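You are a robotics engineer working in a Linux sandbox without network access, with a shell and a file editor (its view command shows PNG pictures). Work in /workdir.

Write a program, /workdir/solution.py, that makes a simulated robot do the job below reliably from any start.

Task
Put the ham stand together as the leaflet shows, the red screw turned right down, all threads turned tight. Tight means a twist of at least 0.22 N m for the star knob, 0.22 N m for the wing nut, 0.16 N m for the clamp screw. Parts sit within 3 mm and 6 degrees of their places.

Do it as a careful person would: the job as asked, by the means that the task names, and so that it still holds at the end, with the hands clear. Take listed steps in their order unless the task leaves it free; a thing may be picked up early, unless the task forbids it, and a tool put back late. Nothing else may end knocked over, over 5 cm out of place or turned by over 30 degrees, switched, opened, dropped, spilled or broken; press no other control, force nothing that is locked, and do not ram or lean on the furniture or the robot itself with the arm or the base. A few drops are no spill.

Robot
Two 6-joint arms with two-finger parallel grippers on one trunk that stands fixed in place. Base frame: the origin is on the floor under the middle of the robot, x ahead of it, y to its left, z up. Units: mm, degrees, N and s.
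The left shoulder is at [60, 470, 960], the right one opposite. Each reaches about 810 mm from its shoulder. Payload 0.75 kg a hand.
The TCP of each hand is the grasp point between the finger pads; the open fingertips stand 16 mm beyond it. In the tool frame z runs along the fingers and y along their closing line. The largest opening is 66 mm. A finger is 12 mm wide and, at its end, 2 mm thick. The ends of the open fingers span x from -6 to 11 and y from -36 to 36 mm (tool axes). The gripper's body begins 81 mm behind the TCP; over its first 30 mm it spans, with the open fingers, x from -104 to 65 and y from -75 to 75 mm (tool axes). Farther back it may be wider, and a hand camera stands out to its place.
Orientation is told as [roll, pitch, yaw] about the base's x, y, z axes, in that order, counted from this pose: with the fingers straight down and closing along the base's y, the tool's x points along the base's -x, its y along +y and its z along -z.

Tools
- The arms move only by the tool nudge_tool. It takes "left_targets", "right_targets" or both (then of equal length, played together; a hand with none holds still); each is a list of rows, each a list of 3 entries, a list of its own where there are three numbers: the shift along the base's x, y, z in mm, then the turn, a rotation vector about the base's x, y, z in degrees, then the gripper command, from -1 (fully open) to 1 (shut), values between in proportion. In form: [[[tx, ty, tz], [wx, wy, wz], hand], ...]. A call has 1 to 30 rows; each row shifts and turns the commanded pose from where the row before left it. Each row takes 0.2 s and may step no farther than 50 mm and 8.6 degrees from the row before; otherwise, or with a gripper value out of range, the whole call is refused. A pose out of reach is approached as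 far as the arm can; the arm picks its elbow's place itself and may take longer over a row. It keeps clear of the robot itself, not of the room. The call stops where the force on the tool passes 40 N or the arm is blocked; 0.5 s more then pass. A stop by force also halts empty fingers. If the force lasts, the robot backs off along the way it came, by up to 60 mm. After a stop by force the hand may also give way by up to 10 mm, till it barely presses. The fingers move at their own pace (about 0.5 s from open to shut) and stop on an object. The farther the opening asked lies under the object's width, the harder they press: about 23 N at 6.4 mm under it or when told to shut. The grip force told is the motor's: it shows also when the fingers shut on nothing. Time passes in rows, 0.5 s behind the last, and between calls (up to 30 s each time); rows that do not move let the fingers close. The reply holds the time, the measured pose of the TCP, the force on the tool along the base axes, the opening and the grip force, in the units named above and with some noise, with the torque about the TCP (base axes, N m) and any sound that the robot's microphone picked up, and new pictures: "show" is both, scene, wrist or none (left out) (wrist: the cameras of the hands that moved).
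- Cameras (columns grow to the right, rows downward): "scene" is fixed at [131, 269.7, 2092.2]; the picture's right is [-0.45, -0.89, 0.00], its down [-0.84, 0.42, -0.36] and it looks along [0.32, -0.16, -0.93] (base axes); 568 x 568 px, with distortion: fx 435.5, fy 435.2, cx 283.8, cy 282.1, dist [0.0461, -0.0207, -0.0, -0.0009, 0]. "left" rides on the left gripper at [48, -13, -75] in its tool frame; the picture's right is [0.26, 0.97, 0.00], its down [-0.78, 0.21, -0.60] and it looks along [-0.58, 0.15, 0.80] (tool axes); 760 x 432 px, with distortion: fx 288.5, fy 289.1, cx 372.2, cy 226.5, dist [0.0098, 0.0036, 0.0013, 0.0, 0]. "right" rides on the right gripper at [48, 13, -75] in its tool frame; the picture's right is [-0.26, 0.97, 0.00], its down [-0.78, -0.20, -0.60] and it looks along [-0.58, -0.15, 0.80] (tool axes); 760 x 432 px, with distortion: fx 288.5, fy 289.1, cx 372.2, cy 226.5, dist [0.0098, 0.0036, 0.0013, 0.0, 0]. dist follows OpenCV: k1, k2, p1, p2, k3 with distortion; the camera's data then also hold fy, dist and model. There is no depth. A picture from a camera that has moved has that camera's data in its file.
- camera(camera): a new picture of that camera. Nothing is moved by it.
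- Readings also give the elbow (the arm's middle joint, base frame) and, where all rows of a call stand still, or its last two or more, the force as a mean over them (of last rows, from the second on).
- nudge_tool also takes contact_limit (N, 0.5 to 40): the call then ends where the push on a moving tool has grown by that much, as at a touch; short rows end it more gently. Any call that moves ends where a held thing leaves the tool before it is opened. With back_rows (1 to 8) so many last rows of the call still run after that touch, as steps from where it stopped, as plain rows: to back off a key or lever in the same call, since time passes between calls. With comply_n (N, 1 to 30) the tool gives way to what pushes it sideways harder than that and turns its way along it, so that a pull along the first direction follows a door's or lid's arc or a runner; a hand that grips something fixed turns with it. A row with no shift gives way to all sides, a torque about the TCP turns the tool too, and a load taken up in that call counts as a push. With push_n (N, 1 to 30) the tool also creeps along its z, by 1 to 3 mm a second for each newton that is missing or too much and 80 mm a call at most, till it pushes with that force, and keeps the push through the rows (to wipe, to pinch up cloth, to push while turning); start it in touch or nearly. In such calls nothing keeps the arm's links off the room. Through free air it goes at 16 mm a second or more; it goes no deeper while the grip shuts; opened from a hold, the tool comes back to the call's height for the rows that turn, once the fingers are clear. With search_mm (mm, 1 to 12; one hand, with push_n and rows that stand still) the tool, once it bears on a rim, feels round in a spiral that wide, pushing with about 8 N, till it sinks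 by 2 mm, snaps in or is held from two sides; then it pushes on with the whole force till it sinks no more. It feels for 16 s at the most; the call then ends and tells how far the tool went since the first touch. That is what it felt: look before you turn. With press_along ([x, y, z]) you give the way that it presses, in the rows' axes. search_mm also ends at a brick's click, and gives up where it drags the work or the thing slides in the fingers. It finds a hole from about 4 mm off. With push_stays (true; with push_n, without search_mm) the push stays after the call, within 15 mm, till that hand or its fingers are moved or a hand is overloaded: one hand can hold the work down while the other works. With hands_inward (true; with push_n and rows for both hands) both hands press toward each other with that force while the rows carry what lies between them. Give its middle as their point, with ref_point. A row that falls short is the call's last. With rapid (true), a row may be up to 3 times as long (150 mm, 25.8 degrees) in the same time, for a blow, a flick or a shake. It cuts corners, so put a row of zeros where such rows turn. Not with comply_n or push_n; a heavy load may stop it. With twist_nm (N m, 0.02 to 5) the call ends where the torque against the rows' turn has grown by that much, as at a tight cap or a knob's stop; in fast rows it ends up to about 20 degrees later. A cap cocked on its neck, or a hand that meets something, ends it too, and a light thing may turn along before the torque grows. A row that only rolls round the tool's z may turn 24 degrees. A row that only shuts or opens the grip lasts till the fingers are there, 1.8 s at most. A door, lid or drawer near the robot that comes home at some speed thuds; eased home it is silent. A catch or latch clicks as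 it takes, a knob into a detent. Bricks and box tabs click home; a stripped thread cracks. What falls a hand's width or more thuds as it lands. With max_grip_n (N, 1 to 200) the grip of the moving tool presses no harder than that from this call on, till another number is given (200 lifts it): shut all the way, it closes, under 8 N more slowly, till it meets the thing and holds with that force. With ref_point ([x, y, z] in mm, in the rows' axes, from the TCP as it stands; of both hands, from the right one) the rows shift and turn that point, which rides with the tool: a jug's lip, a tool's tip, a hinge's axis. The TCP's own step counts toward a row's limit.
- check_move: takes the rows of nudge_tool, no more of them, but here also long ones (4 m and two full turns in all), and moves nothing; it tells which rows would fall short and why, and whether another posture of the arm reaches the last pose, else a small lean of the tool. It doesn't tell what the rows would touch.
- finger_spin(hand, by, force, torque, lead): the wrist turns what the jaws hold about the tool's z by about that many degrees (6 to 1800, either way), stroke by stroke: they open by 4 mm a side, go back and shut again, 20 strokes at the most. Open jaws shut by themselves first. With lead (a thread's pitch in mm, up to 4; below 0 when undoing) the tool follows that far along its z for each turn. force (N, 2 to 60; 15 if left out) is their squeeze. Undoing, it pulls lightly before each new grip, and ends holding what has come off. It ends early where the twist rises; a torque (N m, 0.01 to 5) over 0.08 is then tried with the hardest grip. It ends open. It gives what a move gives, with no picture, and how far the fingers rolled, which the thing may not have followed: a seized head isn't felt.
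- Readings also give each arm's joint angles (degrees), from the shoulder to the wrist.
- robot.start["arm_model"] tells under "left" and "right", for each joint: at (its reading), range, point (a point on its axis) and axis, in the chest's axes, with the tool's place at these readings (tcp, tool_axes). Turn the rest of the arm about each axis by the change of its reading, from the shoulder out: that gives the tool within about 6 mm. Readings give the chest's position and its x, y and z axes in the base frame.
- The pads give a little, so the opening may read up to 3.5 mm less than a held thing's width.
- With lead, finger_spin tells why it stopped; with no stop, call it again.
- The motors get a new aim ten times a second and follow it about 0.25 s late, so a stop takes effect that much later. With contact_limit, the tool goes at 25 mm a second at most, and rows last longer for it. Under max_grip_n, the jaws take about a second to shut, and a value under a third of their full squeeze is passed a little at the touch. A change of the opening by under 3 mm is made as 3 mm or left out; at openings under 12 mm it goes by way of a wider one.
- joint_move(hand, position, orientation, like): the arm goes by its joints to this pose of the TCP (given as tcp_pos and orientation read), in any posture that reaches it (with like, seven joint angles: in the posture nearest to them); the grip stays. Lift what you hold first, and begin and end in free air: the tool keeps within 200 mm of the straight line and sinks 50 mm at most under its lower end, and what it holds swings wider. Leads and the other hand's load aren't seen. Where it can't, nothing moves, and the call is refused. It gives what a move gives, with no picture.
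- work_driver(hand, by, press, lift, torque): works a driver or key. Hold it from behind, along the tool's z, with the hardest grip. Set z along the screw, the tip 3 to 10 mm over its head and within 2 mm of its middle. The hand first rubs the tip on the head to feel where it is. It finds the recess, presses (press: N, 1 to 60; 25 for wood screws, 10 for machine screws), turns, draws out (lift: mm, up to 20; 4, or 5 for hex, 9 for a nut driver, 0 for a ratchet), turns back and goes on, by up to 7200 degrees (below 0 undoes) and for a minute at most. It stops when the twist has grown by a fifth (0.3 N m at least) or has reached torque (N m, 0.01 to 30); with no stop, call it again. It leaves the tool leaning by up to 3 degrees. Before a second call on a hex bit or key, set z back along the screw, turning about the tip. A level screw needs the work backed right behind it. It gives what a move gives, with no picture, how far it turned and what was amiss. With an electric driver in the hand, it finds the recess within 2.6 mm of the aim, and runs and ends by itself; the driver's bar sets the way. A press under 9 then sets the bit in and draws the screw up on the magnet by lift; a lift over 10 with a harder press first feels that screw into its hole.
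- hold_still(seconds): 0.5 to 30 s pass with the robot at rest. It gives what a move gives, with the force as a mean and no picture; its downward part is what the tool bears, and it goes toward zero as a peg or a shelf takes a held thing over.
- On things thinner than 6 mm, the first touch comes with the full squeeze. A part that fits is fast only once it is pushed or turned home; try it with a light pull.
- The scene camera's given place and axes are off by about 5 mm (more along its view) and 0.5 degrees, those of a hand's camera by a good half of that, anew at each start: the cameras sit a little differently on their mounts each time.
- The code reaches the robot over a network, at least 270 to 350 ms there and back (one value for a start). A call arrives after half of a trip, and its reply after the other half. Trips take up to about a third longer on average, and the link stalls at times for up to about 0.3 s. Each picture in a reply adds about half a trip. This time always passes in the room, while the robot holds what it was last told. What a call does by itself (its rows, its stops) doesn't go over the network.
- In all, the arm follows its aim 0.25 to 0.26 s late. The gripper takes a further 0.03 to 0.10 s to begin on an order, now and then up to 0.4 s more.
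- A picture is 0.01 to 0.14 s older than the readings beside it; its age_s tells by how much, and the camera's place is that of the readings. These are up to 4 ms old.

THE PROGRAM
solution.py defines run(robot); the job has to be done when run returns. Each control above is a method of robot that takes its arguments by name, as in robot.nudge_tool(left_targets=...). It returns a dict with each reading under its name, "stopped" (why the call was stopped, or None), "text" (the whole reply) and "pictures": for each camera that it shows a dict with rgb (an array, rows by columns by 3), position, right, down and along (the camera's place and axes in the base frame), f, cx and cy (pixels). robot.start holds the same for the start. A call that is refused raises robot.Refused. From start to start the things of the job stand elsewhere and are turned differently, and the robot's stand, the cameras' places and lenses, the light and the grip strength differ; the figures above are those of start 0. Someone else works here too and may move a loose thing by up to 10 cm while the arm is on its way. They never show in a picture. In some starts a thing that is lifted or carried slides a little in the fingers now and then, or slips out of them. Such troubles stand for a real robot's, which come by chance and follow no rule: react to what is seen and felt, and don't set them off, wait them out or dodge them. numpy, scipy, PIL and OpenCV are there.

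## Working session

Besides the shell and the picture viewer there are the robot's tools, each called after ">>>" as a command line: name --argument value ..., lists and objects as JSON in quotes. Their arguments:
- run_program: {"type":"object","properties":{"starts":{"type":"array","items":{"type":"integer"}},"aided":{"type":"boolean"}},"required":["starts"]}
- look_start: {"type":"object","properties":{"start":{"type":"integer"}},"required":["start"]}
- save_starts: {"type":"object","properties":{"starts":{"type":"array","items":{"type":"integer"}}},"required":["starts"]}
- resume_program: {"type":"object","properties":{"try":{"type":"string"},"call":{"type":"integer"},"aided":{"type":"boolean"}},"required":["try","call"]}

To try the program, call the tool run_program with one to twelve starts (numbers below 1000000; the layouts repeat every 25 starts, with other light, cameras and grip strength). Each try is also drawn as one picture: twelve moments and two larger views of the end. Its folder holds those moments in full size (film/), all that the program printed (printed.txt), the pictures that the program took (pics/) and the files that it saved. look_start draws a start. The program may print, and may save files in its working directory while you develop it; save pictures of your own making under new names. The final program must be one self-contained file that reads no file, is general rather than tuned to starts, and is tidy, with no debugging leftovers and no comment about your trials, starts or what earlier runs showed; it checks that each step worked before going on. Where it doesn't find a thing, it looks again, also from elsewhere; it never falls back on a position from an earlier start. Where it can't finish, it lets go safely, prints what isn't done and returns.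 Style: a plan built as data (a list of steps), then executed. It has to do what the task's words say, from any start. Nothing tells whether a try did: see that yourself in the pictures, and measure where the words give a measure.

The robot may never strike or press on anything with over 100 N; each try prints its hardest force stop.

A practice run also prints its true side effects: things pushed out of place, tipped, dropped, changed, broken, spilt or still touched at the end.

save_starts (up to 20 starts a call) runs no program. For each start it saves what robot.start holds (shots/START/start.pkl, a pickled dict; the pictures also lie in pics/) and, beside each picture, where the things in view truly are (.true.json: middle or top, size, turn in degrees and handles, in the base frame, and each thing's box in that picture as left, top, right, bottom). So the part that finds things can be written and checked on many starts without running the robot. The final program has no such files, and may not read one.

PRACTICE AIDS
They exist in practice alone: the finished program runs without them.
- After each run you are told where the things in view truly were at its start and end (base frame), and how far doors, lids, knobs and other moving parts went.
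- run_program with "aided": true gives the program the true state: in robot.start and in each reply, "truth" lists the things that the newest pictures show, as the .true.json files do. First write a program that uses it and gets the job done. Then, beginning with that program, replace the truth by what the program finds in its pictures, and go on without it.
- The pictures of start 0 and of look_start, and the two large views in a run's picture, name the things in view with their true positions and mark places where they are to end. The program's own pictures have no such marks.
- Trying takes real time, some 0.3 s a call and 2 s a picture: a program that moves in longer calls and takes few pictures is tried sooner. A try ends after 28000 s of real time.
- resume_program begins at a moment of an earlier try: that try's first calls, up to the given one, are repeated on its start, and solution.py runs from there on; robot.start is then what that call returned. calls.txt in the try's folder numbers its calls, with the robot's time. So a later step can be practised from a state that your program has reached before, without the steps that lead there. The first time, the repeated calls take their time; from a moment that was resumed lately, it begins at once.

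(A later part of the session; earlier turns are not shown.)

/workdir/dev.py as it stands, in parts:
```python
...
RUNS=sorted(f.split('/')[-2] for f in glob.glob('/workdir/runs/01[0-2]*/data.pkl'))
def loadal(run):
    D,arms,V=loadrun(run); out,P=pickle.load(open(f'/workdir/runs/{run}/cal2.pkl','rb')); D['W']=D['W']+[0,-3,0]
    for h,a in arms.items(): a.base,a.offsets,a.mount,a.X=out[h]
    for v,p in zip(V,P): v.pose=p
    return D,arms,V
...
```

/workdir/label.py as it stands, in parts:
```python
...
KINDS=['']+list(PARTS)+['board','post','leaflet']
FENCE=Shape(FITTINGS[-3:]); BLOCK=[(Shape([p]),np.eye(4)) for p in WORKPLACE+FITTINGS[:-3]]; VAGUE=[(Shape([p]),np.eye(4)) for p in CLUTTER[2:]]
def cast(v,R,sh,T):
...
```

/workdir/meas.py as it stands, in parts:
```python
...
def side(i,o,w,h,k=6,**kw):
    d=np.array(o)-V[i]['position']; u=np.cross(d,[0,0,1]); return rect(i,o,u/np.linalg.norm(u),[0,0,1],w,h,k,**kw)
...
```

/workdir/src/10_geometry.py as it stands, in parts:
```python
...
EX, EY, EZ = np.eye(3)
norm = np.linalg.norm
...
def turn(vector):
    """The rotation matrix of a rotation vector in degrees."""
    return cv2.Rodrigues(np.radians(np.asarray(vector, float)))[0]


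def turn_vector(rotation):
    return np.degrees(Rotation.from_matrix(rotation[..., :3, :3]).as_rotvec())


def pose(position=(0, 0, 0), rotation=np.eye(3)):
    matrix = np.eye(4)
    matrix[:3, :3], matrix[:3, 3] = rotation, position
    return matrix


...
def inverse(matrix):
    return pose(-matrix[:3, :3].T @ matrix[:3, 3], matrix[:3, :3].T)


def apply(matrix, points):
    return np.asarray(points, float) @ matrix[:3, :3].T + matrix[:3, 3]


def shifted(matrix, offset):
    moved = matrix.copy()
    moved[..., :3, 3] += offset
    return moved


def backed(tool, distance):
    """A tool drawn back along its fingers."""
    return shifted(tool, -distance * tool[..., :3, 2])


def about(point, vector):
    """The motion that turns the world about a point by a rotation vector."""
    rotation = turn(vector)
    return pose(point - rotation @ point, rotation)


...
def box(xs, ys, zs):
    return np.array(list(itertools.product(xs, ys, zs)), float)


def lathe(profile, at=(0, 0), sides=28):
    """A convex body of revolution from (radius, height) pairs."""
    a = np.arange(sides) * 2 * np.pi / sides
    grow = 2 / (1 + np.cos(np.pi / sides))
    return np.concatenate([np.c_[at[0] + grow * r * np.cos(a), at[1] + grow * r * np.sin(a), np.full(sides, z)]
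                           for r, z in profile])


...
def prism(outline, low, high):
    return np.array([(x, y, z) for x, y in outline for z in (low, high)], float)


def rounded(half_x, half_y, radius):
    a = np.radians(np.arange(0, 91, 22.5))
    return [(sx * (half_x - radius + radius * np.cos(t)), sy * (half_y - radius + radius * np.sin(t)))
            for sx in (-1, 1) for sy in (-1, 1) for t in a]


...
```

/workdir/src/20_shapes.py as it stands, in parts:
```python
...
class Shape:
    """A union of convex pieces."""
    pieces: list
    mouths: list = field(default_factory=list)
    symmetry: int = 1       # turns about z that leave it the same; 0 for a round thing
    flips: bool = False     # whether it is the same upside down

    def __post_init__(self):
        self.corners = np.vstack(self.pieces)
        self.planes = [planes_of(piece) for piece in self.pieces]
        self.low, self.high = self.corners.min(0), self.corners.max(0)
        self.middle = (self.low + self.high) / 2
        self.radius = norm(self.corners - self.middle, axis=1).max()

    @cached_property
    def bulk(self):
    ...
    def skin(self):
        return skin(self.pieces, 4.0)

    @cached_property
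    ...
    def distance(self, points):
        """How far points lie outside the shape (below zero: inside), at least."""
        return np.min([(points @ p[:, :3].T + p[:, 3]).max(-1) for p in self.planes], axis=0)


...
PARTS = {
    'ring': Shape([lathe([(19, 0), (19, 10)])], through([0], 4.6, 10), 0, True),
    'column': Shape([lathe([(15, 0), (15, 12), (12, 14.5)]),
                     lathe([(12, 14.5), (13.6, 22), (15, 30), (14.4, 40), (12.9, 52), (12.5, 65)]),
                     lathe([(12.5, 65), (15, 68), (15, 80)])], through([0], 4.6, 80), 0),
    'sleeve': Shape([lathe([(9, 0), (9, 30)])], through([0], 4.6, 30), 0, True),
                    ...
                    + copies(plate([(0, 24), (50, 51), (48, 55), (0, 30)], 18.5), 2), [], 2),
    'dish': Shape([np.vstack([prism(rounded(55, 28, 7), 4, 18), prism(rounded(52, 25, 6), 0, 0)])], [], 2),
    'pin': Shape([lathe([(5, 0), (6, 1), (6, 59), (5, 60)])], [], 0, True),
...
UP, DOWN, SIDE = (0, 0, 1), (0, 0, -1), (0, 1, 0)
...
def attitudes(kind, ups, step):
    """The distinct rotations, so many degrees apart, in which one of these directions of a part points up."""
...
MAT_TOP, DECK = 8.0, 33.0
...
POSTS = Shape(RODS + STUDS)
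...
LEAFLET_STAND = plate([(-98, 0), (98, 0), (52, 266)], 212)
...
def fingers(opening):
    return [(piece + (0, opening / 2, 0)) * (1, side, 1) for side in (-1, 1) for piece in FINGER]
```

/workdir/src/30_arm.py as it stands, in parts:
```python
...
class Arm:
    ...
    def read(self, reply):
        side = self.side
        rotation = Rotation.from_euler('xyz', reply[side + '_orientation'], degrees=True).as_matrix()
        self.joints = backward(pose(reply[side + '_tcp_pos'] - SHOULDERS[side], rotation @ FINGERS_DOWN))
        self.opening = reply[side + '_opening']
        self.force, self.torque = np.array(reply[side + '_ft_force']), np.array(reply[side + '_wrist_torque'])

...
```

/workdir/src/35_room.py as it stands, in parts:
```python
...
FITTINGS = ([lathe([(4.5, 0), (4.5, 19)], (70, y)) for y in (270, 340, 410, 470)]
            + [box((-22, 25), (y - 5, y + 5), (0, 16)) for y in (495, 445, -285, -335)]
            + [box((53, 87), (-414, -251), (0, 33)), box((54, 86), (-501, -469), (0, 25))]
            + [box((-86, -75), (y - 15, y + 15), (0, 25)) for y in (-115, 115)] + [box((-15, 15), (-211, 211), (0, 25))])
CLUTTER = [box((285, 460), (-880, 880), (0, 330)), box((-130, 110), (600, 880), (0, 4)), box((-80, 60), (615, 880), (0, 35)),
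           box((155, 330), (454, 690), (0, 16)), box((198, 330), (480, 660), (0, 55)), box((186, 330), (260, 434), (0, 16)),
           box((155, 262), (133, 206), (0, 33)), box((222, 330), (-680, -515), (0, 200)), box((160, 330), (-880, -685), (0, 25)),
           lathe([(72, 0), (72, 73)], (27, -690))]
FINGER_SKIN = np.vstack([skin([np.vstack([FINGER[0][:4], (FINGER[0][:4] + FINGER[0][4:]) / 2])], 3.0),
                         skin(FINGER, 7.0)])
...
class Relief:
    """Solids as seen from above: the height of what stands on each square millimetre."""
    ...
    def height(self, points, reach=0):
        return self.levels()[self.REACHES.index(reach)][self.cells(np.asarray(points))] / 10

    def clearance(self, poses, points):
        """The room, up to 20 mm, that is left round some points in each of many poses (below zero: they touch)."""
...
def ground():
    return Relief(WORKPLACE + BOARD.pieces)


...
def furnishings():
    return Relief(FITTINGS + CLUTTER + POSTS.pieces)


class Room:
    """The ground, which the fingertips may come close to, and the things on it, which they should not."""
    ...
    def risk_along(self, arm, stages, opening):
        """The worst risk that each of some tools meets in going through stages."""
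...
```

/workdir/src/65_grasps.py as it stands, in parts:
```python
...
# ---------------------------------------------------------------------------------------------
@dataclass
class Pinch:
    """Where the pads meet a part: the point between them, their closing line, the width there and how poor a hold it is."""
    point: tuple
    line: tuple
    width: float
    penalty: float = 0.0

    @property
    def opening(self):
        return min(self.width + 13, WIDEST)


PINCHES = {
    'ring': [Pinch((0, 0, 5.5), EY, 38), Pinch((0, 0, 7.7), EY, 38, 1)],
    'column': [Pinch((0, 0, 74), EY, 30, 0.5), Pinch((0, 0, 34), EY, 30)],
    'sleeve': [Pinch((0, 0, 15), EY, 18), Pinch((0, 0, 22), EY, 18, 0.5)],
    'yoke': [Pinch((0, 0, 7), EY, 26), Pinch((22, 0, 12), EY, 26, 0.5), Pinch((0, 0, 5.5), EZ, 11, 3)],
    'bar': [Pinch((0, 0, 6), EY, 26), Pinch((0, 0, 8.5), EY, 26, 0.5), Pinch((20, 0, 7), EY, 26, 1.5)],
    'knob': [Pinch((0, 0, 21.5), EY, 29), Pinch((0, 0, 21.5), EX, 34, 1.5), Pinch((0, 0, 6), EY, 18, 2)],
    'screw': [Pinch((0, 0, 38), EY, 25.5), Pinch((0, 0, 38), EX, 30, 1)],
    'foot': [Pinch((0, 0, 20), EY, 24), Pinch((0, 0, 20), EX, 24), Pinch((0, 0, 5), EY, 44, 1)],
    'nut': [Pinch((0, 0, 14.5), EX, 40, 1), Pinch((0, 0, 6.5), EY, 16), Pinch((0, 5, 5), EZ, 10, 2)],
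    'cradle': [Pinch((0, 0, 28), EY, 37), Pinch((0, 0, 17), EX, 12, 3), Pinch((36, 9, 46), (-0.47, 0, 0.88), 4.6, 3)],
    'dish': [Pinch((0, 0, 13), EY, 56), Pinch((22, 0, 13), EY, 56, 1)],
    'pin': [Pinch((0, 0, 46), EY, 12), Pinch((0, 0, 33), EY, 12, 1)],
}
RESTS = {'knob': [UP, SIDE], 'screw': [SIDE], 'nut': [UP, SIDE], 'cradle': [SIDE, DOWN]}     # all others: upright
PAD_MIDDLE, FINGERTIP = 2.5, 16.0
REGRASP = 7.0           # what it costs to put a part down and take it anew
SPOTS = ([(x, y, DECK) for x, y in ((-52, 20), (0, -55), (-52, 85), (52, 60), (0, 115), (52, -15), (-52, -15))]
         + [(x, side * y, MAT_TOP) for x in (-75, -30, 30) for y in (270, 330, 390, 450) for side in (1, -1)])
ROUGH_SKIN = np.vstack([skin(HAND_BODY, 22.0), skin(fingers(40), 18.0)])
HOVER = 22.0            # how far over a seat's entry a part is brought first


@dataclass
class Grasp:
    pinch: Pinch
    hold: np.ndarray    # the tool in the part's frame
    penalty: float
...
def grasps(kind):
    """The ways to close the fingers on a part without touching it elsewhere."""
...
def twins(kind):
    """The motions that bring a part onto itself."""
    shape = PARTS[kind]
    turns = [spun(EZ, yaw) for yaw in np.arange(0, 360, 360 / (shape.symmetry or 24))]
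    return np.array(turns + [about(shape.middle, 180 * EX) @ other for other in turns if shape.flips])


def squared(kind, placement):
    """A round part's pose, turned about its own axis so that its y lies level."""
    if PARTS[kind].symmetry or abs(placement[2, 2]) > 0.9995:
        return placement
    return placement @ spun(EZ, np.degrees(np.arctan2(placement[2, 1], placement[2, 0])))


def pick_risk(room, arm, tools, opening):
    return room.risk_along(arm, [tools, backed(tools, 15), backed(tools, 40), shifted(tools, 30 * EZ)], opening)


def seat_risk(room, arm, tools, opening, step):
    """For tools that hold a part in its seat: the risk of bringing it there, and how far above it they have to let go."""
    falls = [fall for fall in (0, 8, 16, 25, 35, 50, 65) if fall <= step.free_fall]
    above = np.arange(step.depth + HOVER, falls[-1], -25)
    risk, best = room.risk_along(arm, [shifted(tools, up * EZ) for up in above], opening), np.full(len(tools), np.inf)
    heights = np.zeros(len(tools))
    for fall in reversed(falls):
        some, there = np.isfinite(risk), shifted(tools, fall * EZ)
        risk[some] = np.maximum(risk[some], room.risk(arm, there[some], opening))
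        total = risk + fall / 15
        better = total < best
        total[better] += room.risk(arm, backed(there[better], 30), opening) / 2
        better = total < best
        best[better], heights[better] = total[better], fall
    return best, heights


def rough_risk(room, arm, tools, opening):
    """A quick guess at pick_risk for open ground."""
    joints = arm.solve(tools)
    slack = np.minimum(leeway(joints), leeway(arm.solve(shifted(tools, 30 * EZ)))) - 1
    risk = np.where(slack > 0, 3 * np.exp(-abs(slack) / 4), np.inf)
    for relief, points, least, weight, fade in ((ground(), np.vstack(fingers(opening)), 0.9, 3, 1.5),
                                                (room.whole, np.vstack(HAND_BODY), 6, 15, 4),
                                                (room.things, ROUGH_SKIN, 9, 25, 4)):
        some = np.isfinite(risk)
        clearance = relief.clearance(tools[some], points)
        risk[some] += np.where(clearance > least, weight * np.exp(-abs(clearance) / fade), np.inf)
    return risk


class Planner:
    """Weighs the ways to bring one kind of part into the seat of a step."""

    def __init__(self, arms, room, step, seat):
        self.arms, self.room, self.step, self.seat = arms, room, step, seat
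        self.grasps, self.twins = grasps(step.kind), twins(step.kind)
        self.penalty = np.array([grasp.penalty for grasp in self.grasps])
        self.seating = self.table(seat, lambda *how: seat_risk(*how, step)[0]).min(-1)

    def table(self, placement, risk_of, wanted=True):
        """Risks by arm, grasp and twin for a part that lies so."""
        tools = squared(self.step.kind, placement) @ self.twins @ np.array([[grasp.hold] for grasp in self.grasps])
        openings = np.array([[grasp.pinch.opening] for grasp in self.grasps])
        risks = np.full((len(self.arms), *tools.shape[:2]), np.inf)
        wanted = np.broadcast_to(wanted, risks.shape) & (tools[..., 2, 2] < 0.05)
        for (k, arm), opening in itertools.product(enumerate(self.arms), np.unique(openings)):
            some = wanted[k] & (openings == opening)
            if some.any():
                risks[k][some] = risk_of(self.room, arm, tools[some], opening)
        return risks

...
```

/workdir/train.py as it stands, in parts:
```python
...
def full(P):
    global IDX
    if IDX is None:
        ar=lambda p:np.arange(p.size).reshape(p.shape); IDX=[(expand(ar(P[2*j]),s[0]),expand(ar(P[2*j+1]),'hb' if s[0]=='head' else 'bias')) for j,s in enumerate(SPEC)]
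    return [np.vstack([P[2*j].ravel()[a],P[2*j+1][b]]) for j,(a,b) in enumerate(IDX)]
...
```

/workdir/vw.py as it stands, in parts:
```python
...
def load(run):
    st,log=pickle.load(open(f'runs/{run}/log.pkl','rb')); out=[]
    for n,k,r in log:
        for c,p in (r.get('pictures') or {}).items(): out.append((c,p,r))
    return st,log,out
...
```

View /workdir/view/a.png

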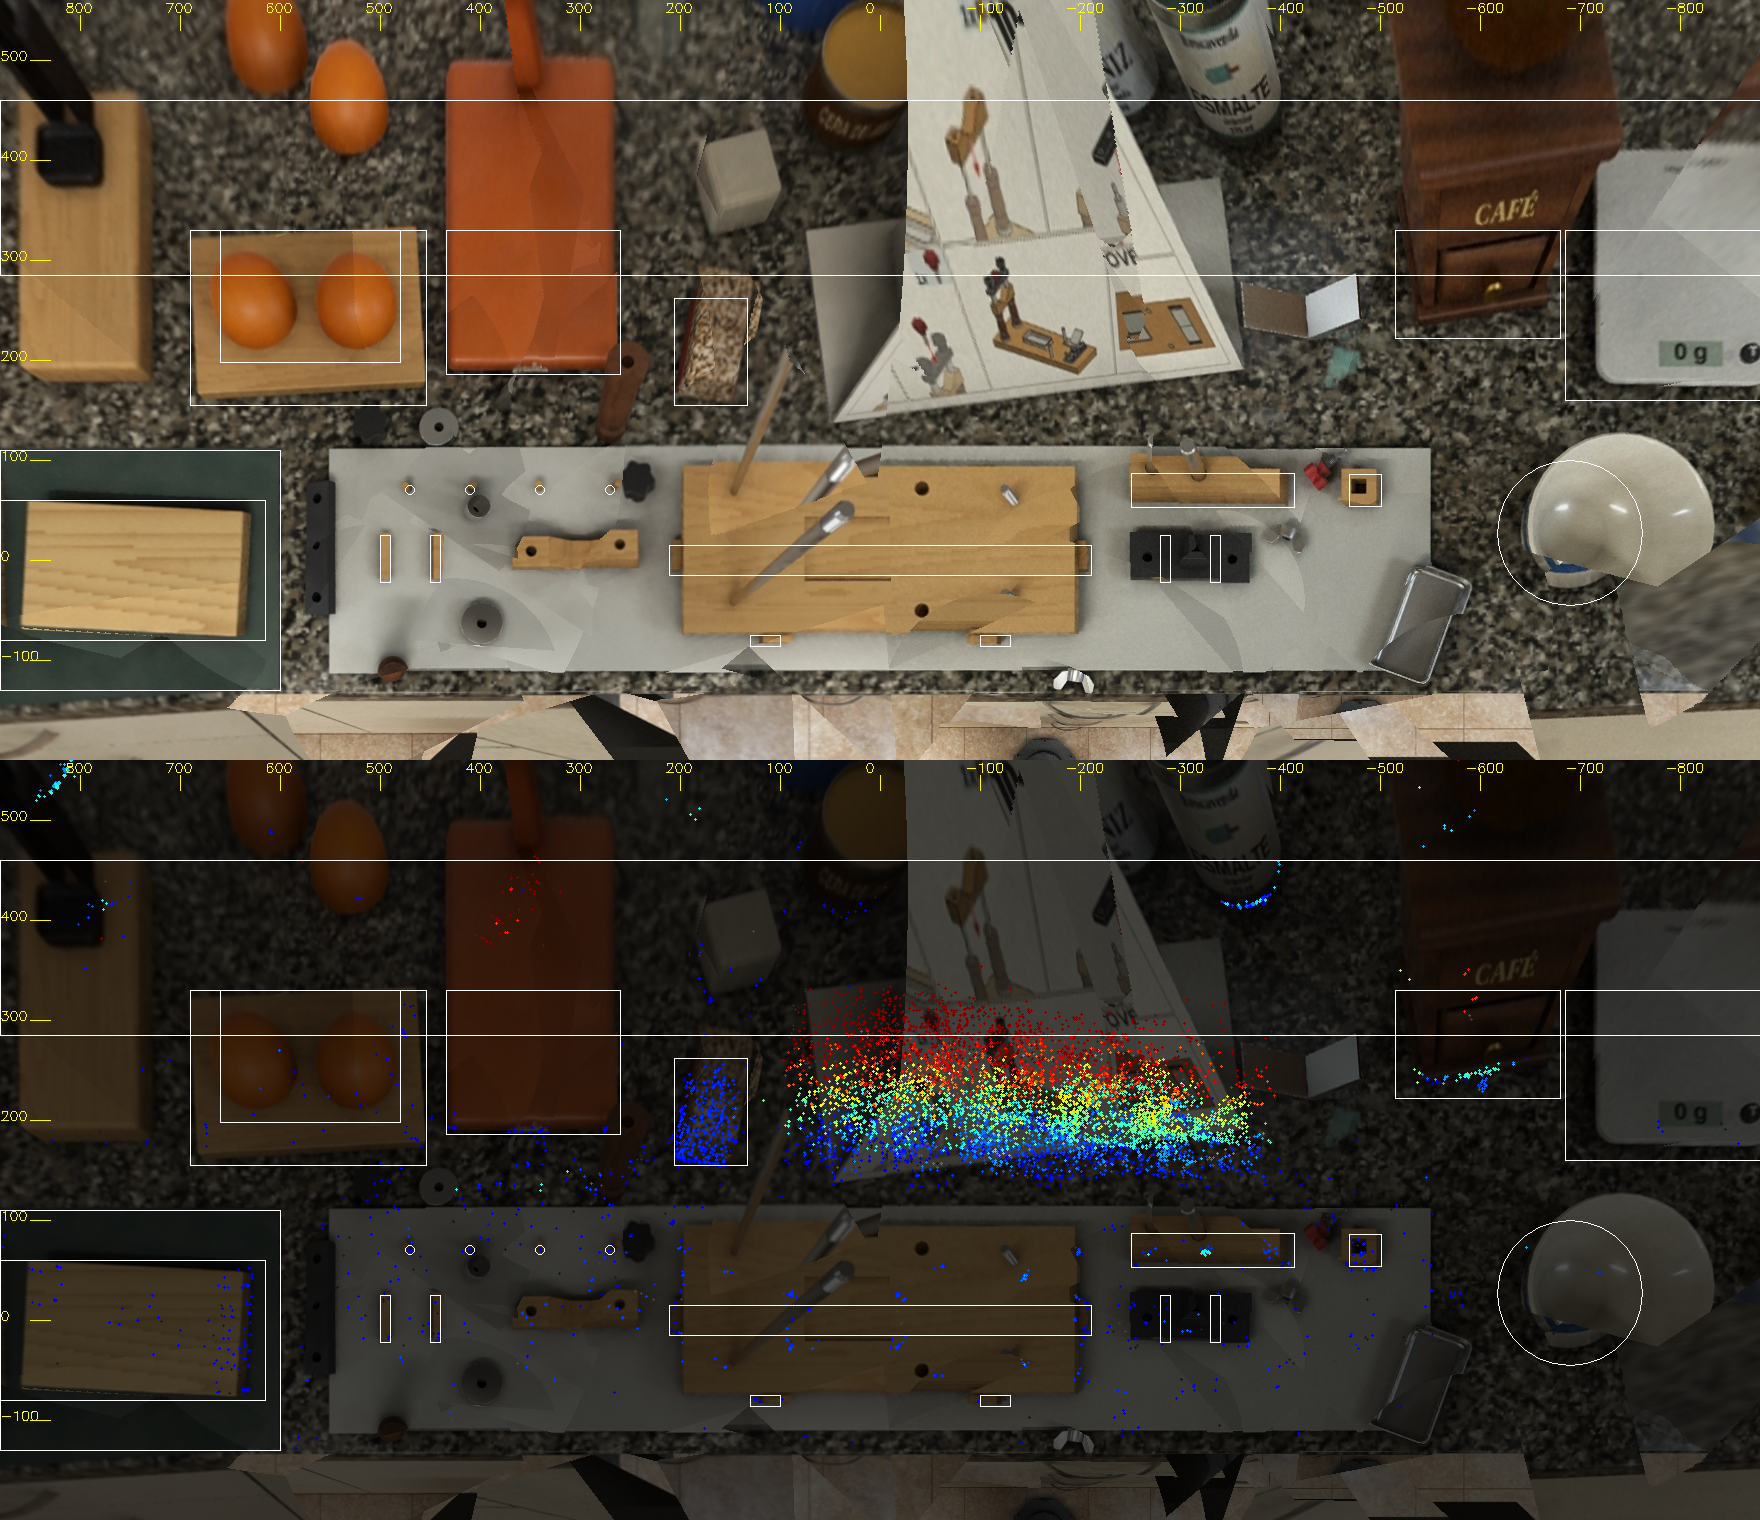

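```bash
cd /workdir; python - <<'E'
import re
def sub(f,a,b):
    s=open(f).read(); assert a in s,(f,a); open(f,'w').write(s.replace(a,b))
s=open('src/35_room.py').read(); i=s.index('CLUTTER = '); j=s.index('FINGER_SKIN =')
s=s[:i]+'''CLUTTER = [box((395, 460), (-880, 880), (0, 330)), box((320, 400), (90, 880), (0, 330)),
           box((-130, 110), (600, 880), (0, 4)), box((-80, 60), (615, 880), (0, 35)), box((170, 330), (715, 880), (0, 35)),
           box((158, 330), (454, 690), (0, 16)), box((198, 330), (480, 660), (0, 55)), box((186, 330), (260, 434), (0, 16)),
           box((155, 262), (133, 206), (0, 33)), box((160, 400), (-880, -685), (0, 25)), lathe([(72, 0), (72, 73)], (27, -690)),
           prism([(222, -530), (240, -680), (400, -680), (400, -505)], 0, 200)]
'''+s[j:]
open('src/35_room.py','w').write(s)
sub('src/35_room.py','Relief(FITTINGS + CLUTTER + POSTS.pieces)','Relief(FITTINGS + CLUTTER)')
sub('src/20_shapes.py',"""    flips: bool = False     # whether it is the same upside down
""","""    flips: bool = False     # whether it is the same upside down
    hollow: tuple = (0, 0)  # half the size of a cavity that is open at the top
""")
sub('src/20_shapes.py',"""        return skin(self.pieces, 4.0)
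""","""        points = skin(self.pieces, 4.0)
        return points[(abs(points[:, :2]) >= self.hollow).any(1) | (points[:, 2] < 2)]
""")
sub('src/20_shapes.py',"prism(rounded(52, 25, 6), 0, 0)])], [], 2),","prism(rounded(52, 25, 6), 0, 0)])], [], 2, hollow=(52.5, 25.5)),")
s=open('src/65_grasps.py').read()
s=s.replace("'dish': [Pinch((0, 0, 13), EY, 56), Pinch((22, 0, 13), EY, 56, 1)],","'dish': [Pinch((0, 0, 13), EY, 56), Pinch((22, 0, 13), EY, 56, 1), Pinch((54, 0, 13), EX, 2, 3)],")
s=s.replace("RESTS = {'knob': [UP, SIDE], 'screw': [SIDE], 'nut': [UP, SIDE], 'cradle': [SIDE, DOWN]}     # all others: upright",
"RESTS = {'column': [UP, SIDE], 'yoke': [UP, SIDE], 'knob': [UP, SIDE], 'screw': [SIDE], 'nut': [UP, SIDE],\n         'cradle': [UP, SIDE]}      # how a part may be put down; all others upright")
i=s.index('SPOTS = '); j=s.index('ROUGH_SKIN =')
s=s[:i]+'''SPOTS = ([(x, y, DECK) for x, y in ((-52, 20), (0, -55), (-52, 85), (52, 60), (0, 115), (52, -15), (-52, -15))]
         + [(-92, y, MAT_TOP) for y in (-60, -20, 20, 60, -170, 170)]
         + [(x, side * y, MAT_TOP) for x in (-75, -30, 30) for y in (270, 330, 390, 450) for side in (1, -1)])
SKEWS = [14 * np.array(steps) for steps in itertools.product(range(-2, 3), repeat=3) if 0 < norm(steps) <= 2]
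'''+s[j:]
i=s.index('def seat_risk'); j=s.index('def rough_risk')
s=s[:i]+'''def seat_risk(room, arm, tools, opening, depth, free_fall):
    """For tools that hold a part where it is to rest: the risk of bringing it there, and how far above they let go."""
    falls = [fall for fall in (0, 3, 6, 10, 16, 25, 35, 50, 65) if fall <= free_fall]
    above = np.arange(depth + HOVER, falls[-1], -25)
    risk, best = room.risk_along(arm, [shifted(tools, up * EZ) for up in above], opening), np.full(len(tools), np.inf)
    heights = np.zeros(len(tools))
    for fall in reversed(falls):
        some, there = np.isfinite(risk), shifted(tools, fall * EZ)
        risk[some] = np.maximum(risk[some], room.risk(arm, there[some], opening))
        total = risk + 0.5 * fall ** 0.5
        better = total < best
        total[better] += room.risk(arm, backed(there[better], 35), opening) / 2
        better = total < best
        best[better], heights[better] = total[better], fall
    return best, heights


'''+s[j:]
i=s.index('class Planner')
s=s[:i]+'''@dataclass
class Pick:
    cost: float
    arm: Arm
    grasp: Grasp
    tool: np.ndarray


@dataclass
class Drop:
    cost: float
    pose: np.ndarray        # where the part comes to rest
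    fall: float             # how far above that it is let go
    is_seat: bool


class Planner:
    """Weighs the ways to bring one kind of part into the seat of a step."""

    def __init__(self, arms, room, step, seat):
        self.arms, self.room, self.step, self.seat = arms, room, step, seat
        self.grasps, self.twins = grasps(step.kind), twins(step.kind)
        self.penalty = np.array([grasp.penalty for grasp in self.grasps])
        self.seating = self.table(seat, lambda *how: seat_risk(*how, step.depth, step.free_fall)[0]).min(-1)
        self.seating += [grasp.pinch.off_seat for grasp in self.grasps]

    def table(self, placement, risk_of, room=None):
        """Risks by arm, grasp and twin for a part that lies so."""
        tools = squared(self.step.kind, placement) @ self.twins @ np.array([[grasp.hold] for grasp in self.grasps])
        openings = np.array([[grasp.pinch.opening] for grasp in self.grasps])
        risks = np.full((len(self.arms), *tools.shape[:2]), np.inf)
        for (k, arm), opening in itertools.product(enumerate(self.arms), np.unique(openings)):
            some = (tools[..., 2, 2] < 0.05) & (openings == opening)
            if some.any():
                risks[k][some] = risk_of(room or self.room, arm, tools[some], opening)
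        return risks

    @cached_property
    def placements(self):
        """Poses in which the part can rest on free, flat ground."""
        shape, spots = PARTS[self.step.kind], []
        for spot in np.array(SPOTS, float):
            around = spot + lathe([(0, 0), (0.3 * shape.radius, 0), (0.6 * shape.radius, 0), (shape.radius, 0)], sides=12)
            if (self.room.things.height(around, 7).max() < spot[2] and np.ptp(ground().height(around[:36])) < 1
                    and all(norm(spot - other) > 70 for other in spots)):
                spots.append(spot)
        return np.array([pose(spot - rotation @ shape.middle * (1, 1, 0) - (shape.corners @ rotation[2]).min() * EZ, rotation)
                         for spot in spots for rotation in attitudes(self.step.kind, RESTS.get(self.step.kind, [UP]), 20)])

    @cached_property
    def onward(self):
        """What it costs to go on from each placement, and from each grasp by way of a placement."""
        via = np.stack([self.table(placement, rough_risk).min(-1) for placement in self.placements], -1)
        held = self.seating
        for _ in range(4):
            lying = REGRASP + (via + (self.penalty + held)[..., None]).min((0, 1))
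            detour = (via + lying).min(-1)
            held = np.minimum(self.seating, detour)
        return lying, detour

    def square_pick(self, placement, room, risk_of=pick_risk, extra=0.0):
        picking = self.table(placement, risk_of, room) + self.penalty[:, None] + extra
        costs = picking + self.seating[..., None]
        if costs.min() > picking.min() + self.seating.min() + REGRASP and len(self.placements):
            costs = np.minimum(costs, picking + self.onward[1][..., None])
        arm, grasp, twin = np.unravel_index(costs.argmin(), costs.shape)
        tool = squared(self.step.kind, placement) @ self.twins[twin] @ self.grasps[grasp].hold
        return Pick(costs.min(), self.arms[arm], self.grasps[grasp], tool)

    def pick(self, placement, room):
        """How best to take a part that lies so in a room: squarely, or else askew, for the jaws to square it."""
        shape, best = PARTS[self.step.kind], self.square_pick(placement, room)

        def skew_risk(_, arm, tools, opening):
            risk, jaws = pick_risk(room, arm, tools, opening), Shape(fingers(opening))
            for k in np.nonzero(np.isfinite(risk))[0]:
                part = apply(inverse(tools[k]) @ placement, shape.skin)
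                risk[k] += 0 if min(jaws.distance(part + back * EZ).min() for back in (0, 12)) > 1.5 else np.inf
            return risk

        for skew in sorted(SKEWS, key=norm):
            extra = 5 + norm(skew) / 3
            if best.cost > self.seating.min() + 2 * REGRASP + extra:
                skewed = about(apply(placement, shape.bulk), placement[:3, :3] @ skew) @ placement
                best = min(best, self.square_pick(skewed, room, skew_risk, extra), key=lambda pick: pick.cost)
        return best

    def drop(self, arm, hold, pinch, may_seat):
        """Where best to bring a part that is held so: into its seat, or to a place where it can be taken anew."""
        def best_of(poses, costs, depth, free_fall, is_seat):
            risk, falls = seat_risk(self.room, arm, poses @ hold, pinch.opening, depth, free_fall)
            k = np.argmin(risk + costs)
            return Drop((risk + costs)[k], poses[k], falls[k], is_seat)

        best = best_of(self.seat @ self.twins, pinch.off_seat if may_seat else np.inf, self.step.depth, self.step.free_fall, True)
        if best.cost > self.seating.min() + REGRASP and len(self.placements):
            poses = np.vstack([squared(self.step.kind, placement) @ self.twins for placement in self.placements])
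            aside = best_of(poses, np.repeat(self.onward[0], len(self.twins)), 0, 6, False)
            best = min(best, aside, key=lambda drop: drop.cost)
        return best
'''
s=s.replace('''    penalty: float = 0.0

    @property
    def opening''','''    penalty: float = 0.0
    off_seat: float = 0.0   # how much poorer it is for putting the part in

    @property
    def opening''')
s=s.replace("Pinch((0, 0, 6), EY, 18, 2)]","Pinch((0, 0, 6), EY, 18, 2, np.inf)]").replace("Pinch((0, 5, 5), EZ, 10, 2)]","Pinch((0, 5, 5), EZ, 10, 1, np.inf)]").replace("Pinch((0, 0, 17), EX, 12, 3)","Pinch((0, 0, 17), EX, 12, 2, np.inf)")
open('src/65_grasps.py','w').write(s)
E
cat > tplan.py <<'E'
from dev import *
only=sys.argv[2].split(',') if len(sys.argv)>2 else list(PARTS)
def att(T): 
    return 'U' if T[2,2]>.97 else 'D' if T[2,2]<-.97 else 'S'
for run in eval('RUNS'+sys.argv[1]):
    D,arms,V=loadal(run); del V; P=pickle.load(open(f'runs/{run}/parts1.pkl','rb')); TL=pickle.load(open(f'runs/{run}/leaf2.pkl','rb')); TL=pose(TL[:3,3]*(1,1,0),turn([0,0,turn_vector(TL)[2]]))
    if run.endswith('38'): P.remove([p for p in P if p['kind']=='yoke'][0])
    for p in P: p['done']=False
    out=[]; t=time.time(); R=lambda W:Room([apply(TL,LEAFLET_STAND)]+POSTS.pieces+[apply(o['pose'],x) for o in P if o is not W for x in PARTS[o['kind']].pieces])
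    for st in PLAN:
        C=[p for p in P if p['kind']==st.kind and not p['done']]
        if not C: continue
        p=C[0]
        if st.kind in only:
            room=R(p); pl=Planner(list(arms.values()),room,st,st.seat); T=p['pose']; chain=''; first=None
            for n in range(6):
                k=pl.pick(T,room); first=first or k.cost
                if not np.isfinite(k.cost): chain+=' NOPICK(%.0f)'%pl.table(T,pick_risk).min(); break
                skew=norm(turn_vector(pl.twins@k.grasp.hold@inverse(inverse(squared(st.kind,T))@k.tool)),axis=1).min()
                d=pl.drop(k.arm,k.grasp.hold,k.grasp.pinch,True); chain+=' %s%d%s'%(k.arm.side[0],[i for i,x in enumerate(PINCHES[st.kind]) if x is k.grasp.pinch][0],'~%.0f'%skew if skew>9 else '')
                if not np.isfinite(d.cost): chain+=' NODROP'; break
                if d.is_seat: break
                T=d.pose; chain+='>%s(%d,%d)'%(att(T),*apply(T,PARTS[st.kind].middle)[:2])
            if first>11 or n: out.append(f"{st.kind}{'^%d'%p['truth']['tilt'] if p['truth']['tilt'] else ''}:{first:.0f}{chain};")
        p['pose']=st.seat; p['done']=True
    print(run[-2:],D['W'][:2].astype(int),' '.join(out),'%.0fs'%(time.time()-t),flush=True)
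E
OPENBLAS_NUM_THREADS=1 timeout 560 python tplan.py '[:8]'; cat train1.log
```

```text
26 [473   0] nut^90:16 r0>U(-75,-390) r1; nut^90:25 r2>S(-30,-450) r0>U(-75,-270) r1; screw^90:14 r1>S(-92,-20) l0; 23s
38 [523 -50] nut^80:41 r2~20>S(-75,-270) r0>U(-75,-390) r1; cradle^90:13 r1>S(0,-55) r2; 11s
25 [523   0] nut^89:27 r2>S(-75,-270) r0>U(-75,-270) r1; nut^90:24 r2>S(-75,-270) r0>U(-75,-270) r1; dish:18 r2~14; ring:17 l1>U(-92,20) l1; screw^90:16 r1>S(-75,-270) r1>S(-92,60) l0; 16s
27 [423 100] nut^121:26 l2>S(-52,20) r0>U(-30,-450) r1; nut^90:24 r2>S(-52,20) r0>U(-75,-270) r1; cradle:20 r2~14; bar^26:20 l1~14; screw^90:15 r1>S(-75,-270) l1; 22s
28 [473  50] nut^89:27 r2>S(-75,-390) r0>U(-75,-270) r1; nut^90:15 r0>U(-75,-270) r1; cradle:15 r0~20; screw^74:13 r1>S(-92,-20) l1; 17s
29 [423 -50] nut^121:24 r2>S(-52,20) r0>U(-52,20) r1; nut^90:24 r2>S(-75,-270) r0>U(-52,20) r1; knob^180:13 l2>S(-92,20) r2>S(-75,-390) r1; 19s
30 [423 100] nut^90:23 r0>U(-75,-270) r1; nut^90:24 r2>S(-75,-270) r0>U(-75,-270) r1; cradle^90:14 r1>S(0,-55) r2; screw^90:11 r1>S(-92,-20) l1; 21s
31 [423 100] nut^90:18 r0>U(-75,-390) r1; nut^90:24 r2>S(-75,-390) r0>U(-75,-390) r1; dish:inf NOPICK(0); screw^90:12 r1>S(-92,-20) l1; 25s
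params 107217
2000 [1.1855 0.0708] [0.4678 0.0297] 379
4000 [0.8613 0.0467] [0.4155 0.0238] 731
6000 [0.7773 0.0425] [0.3448 0.024 ] 1067
8000 [0.7374 0.0378] [0.3352 0.024 ] 1442
10000 [0.7132 0.0379] [0.3248 0.0207] 1977
```

```bash
cd /workdir; python - <<'E'
s=open('src/65_grasps.py').read()
i=s.index('        shape, spots = PARTS[self.step.kind], []'); j=s.index('    @cached_property\n    def onward')
s=s[:i]+'''        shape, spots, found = PARTS[self.step.kind], [], np.zeros((0, 4, 4))
        resting = np.array([pose(-rotation @ shape.middle * (1, 1, 0) - (shape.corners @ rotation[2]).min() * EZ, rotation)
                            for rotation in attitudes(self.step.kind, RESTS.get(self.step.kind, [UP]), 20)])
        for spot in np.array(SPOTS, float):
            poses = shifted(resting, spot)
            free = (self.room.things.clearance(poses, shape.skin) > 10) & (ground().clearance(poses, shape.skin) > -1)
            flat = np.ptp(ground().height(spot + lathe([(0.55 * shape.radius, 0)]))) < 1
            if flat and free.mean() > 0.3 and all(norm(spot - other) > 70 for other in spots):
                spots.append(spot)
                found = np.vstack([found, poses[free]])
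        return found

'''+s[j:]
open('src/65_grasps.py','w').write(s)
E
OPENBLAS_NUM_THREADS=1 timeout 570 python tplan.py '[7:]'
```

```text
31 [423 100] nut^90:18 r0>U(-75,-390) r1; nut^90:24 r2>S(-75,-390) r0>U(-75,-390) r1; dish:inf NOPICK(0); screw^90:12 r1>S(-75,-270) l1; 32s
32 [573  50] nut^90:21 r0>U(-75,-270) r1; nut^90:41 r0~14>S(-75,-270) r0>U(-75,-270) r1; cradle:12 r2; dish:inf NOPICK(0); screw^90:12 r1>S(-92,19) l0; 17s
33 [473   0] nut^89:25 r2>S(-52,20) r0>U(-75,-270) r1; nut^90:24 r2>S(-75,-270) r0>U(-75,-270) r1; 16s
34 [423   0] nut^90:23 r2>S(-52,20) r0>U(-75,-270) r1; nut^84:23 r2>S(-52,20) r0>U(-75,-270) r1; 18s
35 [473 100] nut^90:29 r2>S(-75,-270) r0>U(-75,-270) r1; nut^90:15 r0>U(-75,-270) r1; cradle:21 r0~14>U(-75,-270) r0; dish:14 r0>U(-75,-270) l2; screw^90:12 r1>S(-75,-270) l1; 22s
36 [373 100] nut^90:16 r0>U(-75,-270) r1; bar:24 l2~28; 21s
37 [473   0] nut^90:26 r2>S(-52,20) r0>U(-75,-330) r1; nut^90:15 r0>U(-75,-330) r1; yoke:10 l1>U(-30,270) l1; knob^180:14 l2>S(-75,270) l1; screw^90:12 r1>S(-92,-60) l0; 23s
39 [423 100] nut^81:20 r0>U(-75,-270) r1; nut^90:14 r0>U(-75,-270) r1; screw^90:12 r1>S(-75,-270) l1; 20s
40 [423 100] nut:16 r0>U(-75,-270) r1; nut^90:14 r0>U(-75,-270) r1; yoke:12 l1~14; knob^172:13 l2 NODROP; screw^90:12 r1>S(-75,-270) l1; 20s
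41 [523 -50] nut^90:16 r0>U(-75,-270) r1; nut^90:15 r0>U(-75,-270) r1; cradle^90:13 r1>S(-75,-270) r2; screw^90:18 r1>S(-75,-390) r1>S(-75,-390) r1>S(-75,-390) r1>S(-75,-390) r1>S(-75,-390) r1>S(-75,-390); 15s
42 [423  50] nut^90:15 r0>U(-75,-270) r1; nut^90:19 r0>U(-75,-270) r1; bar:19 l2~20; screw^90:28 r0~14>S(-92,-60) l0; 19s
43 [473   0] nut^90:15 r0>U(-75,-390) r1; nut^128:36 r2~14>S(-52,20) r0>U(-75,-390) r1; screw^90:12 r1>S(-30,-450) r1>S(-30,-450) r1>S(-30,-450) r1>S(-30,-450) r1>S(-30,-450) r1>S(-30,-450); 16s
44 [373 200] nut^90:15 l0>U(-52,20) l1; nut^90:15 r0>U(-52,20) l1; dish:10 r0>U(-75,-270) l0; yoke^90:inf NOPICK(inf); 20s
45 [423  50] nut^90:26 r2>S(-75,-270) r0>U(-75,-270) r1; nut^90:15 r0>U(-75,-270) r1; screw^90:15 r1>S(-75,-270) l1; 19s
46 [523   0] nut^90:17 r0>U(-75,-390) r1; nut^90:14 r0>U(-75,-390) r1; 11s
47 [523  50] nut^90:28 r2>S(-75,-270) r0>U(-75,-270) r1; nut^90:25 r2>S(-75,-390) r0>U(-75,-270) r1; dish:14 r0>U(-75,-390) r2; 11s
48 [473   0] nut^90:16 r0>U(-75,-270) r1; nut^90:25 r2>S(-75,-270) r0>U(-75,-270) r1; dish:29 r1~24>U(-75,-390) r0; bar^21:15 l1>U(-30,270) l1; screw^90:11 r1>S(-30,-450) r1>S(-30,-450) r1>S(-30,-450) r1>S(-30,-450) r1>S(-30,-450) r1>S(-30,-450); 17s
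49 [423 100] nut^90:17 r0>U(-75,-270) r1; nut^90:26 r2>S(-75,-390) r0>U(-75,-270) r1; bar^20:15 l2~14; screw^90:12 r1>S(-75,-270) l1; 21s
```

```bash
cd /workdir; python - <<'E'
def sub(f,a,b):
    s=open(f).read(); assert a in s,(f,a); open(f,'w').write(s.replace(a,b))
sub('src/35_room.py',"+ [box((-86, -75), (y - 15, y + 15), (0, 25)) for y in (-115, 115)] + [box((-15, 15), (-211, 211), (0, 25))])",
"+ [box((-86, -75), (y - 15, y + 15), (0, 25)) for y in (-115, 115)]\n            + [box((-15, 15), (y - 5.5, y + 5.5), (0, 25)) for y in (-205.5, 205.5)])")
sub('label.py','FITTINGS[-3:]','FITTINGS[-4:]'); sub('label.py','FITTINGS[:-3]','FITTINGS[:-4]'); sub('label.py','CLUTTER[2:]','CLUTTER[3:]')
s=open('src/65_grasps.py').read()
i=s.index('PINCHES = {'); j=s.index('RESTS = ')
s=s[:i]+'''NEVER = np.inf
PINCHES = {
    'ring': [Pinch((0, 0, 5.5), EY, 38), Pinch((0, 0, 7.7), EY, 38, 1), Pinch((0, 12, 5), EZ, 10, 3, NEVER)],
    'column': [Pinch((0, 0, 74), EY, 30, 0.5), Pinch((0, 0, 34), EY, 30)],
    'sleeve': [Pinch((0, 0, 15), EY, 18), Pinch((0, 0, 22), EY, 18, 0.5), Pinch((0, 3, 15), EZ, 30, 2, NEVER)],
    'yoke': [Pinch((0, 0, 7), EY, 26), Pinch((22, 0, 12), EY, 26, 0.5), Pinch((45, 0, 21), EY, 26, 4, NEVER),
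             Pinch((0, 4, 5.5), EZ, 11, 2, NEVER), Pinch((45, 4, 14), EZ, 28, 4, NEVER)],
    'bar': [Pinch((0, 0, 6), EY, 26), Pinch((0, 0, 8.5), EY, 26, 0.5), Pinch((20, 0, 7), EY, 26, 1.5, 1),
            Pinch((45, 0, 7), EY, 26, 5, NEVER), Pinch((0, 6, 6), EZ, 12, 2, NEVER)],
    'knob': [Pinch((0, 0, 21.5), EY, 29), Pinch((0, 0, 21.5), EX, 34, 1.5), Pinch((0, 0, 6), EY, 18, 2, NEVER)],
    'screw': [Pinch((0, 0, 38), EY, 25.5), Pinch((0, 0, 38), EX, 30, 1), Pinch((0, 0, 12), EY, 7.8, 3, NEVER)],
    'foot': [Pinch((0, 0, 20), EY, 24), Pinch((0, 0, 20), EX, 24), Pinch((0, 0, 5), EY, 44, 1),
             Pinch((24, 12, 4), EZ, 8, 4, NEVER)],
    'nut': [Pinch((0, 0, 14.5), EX, 40, 1), Pinch((0, 0, 6.5), EY, 16), Pinch((0, 5, 5), EZ, 10, 1, NEVER)],
    'cradle': [Pinch((0, 0, 28), EY, 37), Pinch((0, 0, 17), EX, 12, 2, NEVER), Pinch((0, 0, 10), EY, 12, 3, NEVER),
               Pinch((36, 9, 46), (-0.47, 0, 0.88), 4.6, 3, 2)],
    'dish': [Pinch((0, 0, 13), EY, 56), Pinch((22, 0, 13), EY, 56, 1), Pinch((54, 0, 13), EX, 2, 3)],
    'pin': [Pinch((0, 0, 46), EY, 12), Pinch((0, 0, 36), EY, 12)],
}
'''+s[j:]
s=s.replace('''    grasp: Grasp
    tool: np.ndarray
''','''    grasp: Grasp
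    tool: np.ndarray
    opening: float
''')
i=s.index('    @cached_property\n    def onward')
s=s[:i]+'''    @cached_property
    def via(self):
        """Risks by arm, grasp and placement; they are guesses until a chain leads there."""
        return np.stack([self.table(placement, rough_risk).min(-1) for placement in self.placements], -1)

    def onward(self, entry):
        """What it costs to go on from each placement; entry() tells what it costs to get there."""
        while True:
            held, rounds = self.seating, []
            for _ in range(4):
                taking = (self.via + (self.penalty + held)[..., None]).reshape(-1, len(self.placements))
                lying = REGRASP + taking.min(0)
                held = np.minimum(self.seating, (self.via + lying).min(-1))
            chain = [np.argmin(entry() + lying)]
            for _ in range(3):
                grip = np.unravel_index(taking[:, chain[-1]].argmin(), held.shape)
                if held[grip] < self.seating[grip]:
                    chain.append(np.argmin(self.via[grip] + lying))
            if self.checked.issuperset(chain):
                return lying
            for k in set(chain) - self.checked:
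                self.via[..., k] = self.table(self.placements[k], pick_risk).min(-1)
                self.checked.add(k)

    def square_pick(self, placement, risk_of, narrower, extra):
        picking = self.table(placement, lambda room, arm, tools, opening: risk_of(room, arm, tools, opening - narrower))
        picking += self.penalty[:, None] + extra
        costs = picking + self.seating[..., None]
        if costs.min() > picking.min() + self.seating.min() + REGRASP and len(self.placements):
            lying = self.onward(lambda: (picking.min(-1)[..., None] + self.via).min((0, 1)))
            costs = np.minimum(costs, picking + (self.via + lying).min(-1)[..., None])
        arm, k, twin = np.unravel_index(costs.argmin(), costs.shape)
        tool = squared(self.step.kind, placement) @ self.twins[twin] @ self.grasps[k].hold
        return Pick(costs.min(), self.arms[arm], self.grasps[k], tool, self.grasps[k].pinch.opening - narrower)

    def pick(self, placement):
        """How best to take a part that lies so: squarely, else with barely open jaws, else askew for them to square it."""
        shape, best = PARTS[self.step.kind], self.square_pick(placement, pick_risk, 0, 0)

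        def skew_risk(room, arm, tools, opening):
            risk, jaws = pick_risk(room, arm, tools, opening), Shape(fingers(opening))
            for k in np.nonzero(np.isfinite(risk))[0]:
                part = apply(inverse(tools[k]) @ placement, shape.skin)
                risk[k] += 0 if min(jaws.distance(part + back * EZ).min() for back in (0, 12)) > 1.5 else np.inf
            return risk

        for skew in sorted(SKEWS, key=norm):
            narrower, extra = (0, 4 + norm(skew) / 3) if skew.any() else (7, 3)
            if best.cost > self.seating.min() + REGRASP * (1 + skew.any()) + extra:
                skewed = about(apply(placement, shape.bulk), placement[:3, :3] @ skew) @ placement
                best = min(best, self.square_pick(skewed, skew_risk, narrower, extra), key=lambda pick: pick.cost)
        return best

    def drop(self, arm, hold, pinch, may_seat):
        """Where best to bring a part that is held so: into its seat, or to a place where it can be taken anew."""
        poses = self.seat @ self.twins
        risk, falls = seat_risk(self.room, arm, poses @ hold, pinch.opening, self.step.depth, self.step.free_fall)
        k = risk.argmin()
        best = Drop(risk[k] + pinch.off_seat if may_seat else np.inf, poses[k], falls[k], True)
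        if best.cost > self.seating.min() + REGRASP and len(self.placements):
            poses = np.vstack([squared(self.step.kind, placement) @ self.twins for placement in self.placements])
            risk, falls = seat_risk(self.room, arm, poses @ hold, pinch.opening, 0, 6)
            lying = self.onward(lambda: risk.reshape(-1, len(self.twins)).min(1))
            risk += np.repeat(lying, len(self.twins))
            k = risk.argmin()
            best = min(best, Drop(risk[k], poses[k], falls[k], False), key=lambda drop: drop.cost)
        return best
'''
s=s.replace("            held, rounds = self.seating, []\n","            held = self.seating\n")
s=s.replace("if 0 < norm(steps) <= 2]","if norm(steps) <= 2]")
s=s.replace("def table(self, placement, risk_of, room=None):","def table(self, placement, risk_of):").replace("risk_of(room or self.room, arm","risk_of(self.room, arm")
s=s.replace("self.grasps, self.twins = grasps(step.kind), twins(step.kind)","self.grasps, self.twins, self.checked = grasps(step.kind), twins(step.kind), set()")
open('src/65_grasps.py','w').write(s)
sub('tplan.py','pl.pick(T,room)','pl.pick(T)')
sub('tplan.py',"'~%.0f'%skew if skew>9 else '')","'~%.0f'%skew if skew>9 else 'n' if k.opening<k.grasp.pinch.opening else '')")
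sub('tplan.py',"eval('RUNS'+sys.argv[1])","[r for r in RUNS if r[-2:] in sys.argv[1].split(',') or sys.argv[1]=='all']")
E
OPENBLAS_NUM_THREADS=1 timeout 570 python tplan.py 31,32,36,40,41,43,44,48,42
```

```text
31 [423 100] nut^90:18 r0>U(-75,-390) r1; nut^90:23 r2>S(-75,-390) r0>U(-75,-390) r1; dish:11 r0>U(0,-55) l0; screw^90:12 r1>S(-75,-270) l1; 34s
32 [573  50] nut^90:20 r0>U(-75,-270) r1; nut^90:39 r0~14>S(-75,-270) r0>U(-75,-270) r1; cradle:12 r3>U(-75,-270) r0; dish:inf NOPICK(0); screw^90:12 r1>S(-92,19) l0; 20s
36 [373 100] nut^90:15 r0>U(-75,-270) r1; bar:26 l3~14>U(-30,330) l1; 22s
40 [423 100] nut:16 r0>U(-75,-270) r1; nut^90:14 r0>U(-75,-270) r1; yoke:13 l2>U(-29,390) l1; knob^172:13 l2>S(-75,270) l1; screw^90:11 r1>S(-75,-270) l1; 25s
41 [523 -50] nut^90:15 r0>U(-75,-270) r1; nut^90:14 r0>U(-75,-270) r1; cradle^90:15 r1>S(-75,-270) r3; screw^90:21 r1>S(-75,-390) r1>S(-92,-60) l0; 19s
42 [423  50] nut^90:15 r0>U(-75,-270) r1; nut^90:19 r0>U(-75,-270) r1; bar:21 l3n>U(-30,270) l1; screw^90:21 r2>S(-75,-270) l1; 21s
43 [473   0] nut^90:15 r0>U(-75,-390) r1; nut^128:34 r2~14>S(-52,20) r0>U(-75,-390) r1; screw^90:12 r1>S(-92,-60) l0; 21s
44 [373 200] nut^90:14 l0>U(-52,20) l1; nut^90:15 r0>U(-52,20) l1; dish:9 r0>U(-75,-270) l0; yoke^90:inf NOPICK(1); 25s
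48 [473   0] nut^90:15 r0>U(-75,-270) r1; nut^90:24 r2>S(-75,-270) r0>U(-75,-270) r1; dish:26 r1~24>U(0,-55) r0; screw^90:12 r1>S(-92,-60) l0; 19s
```

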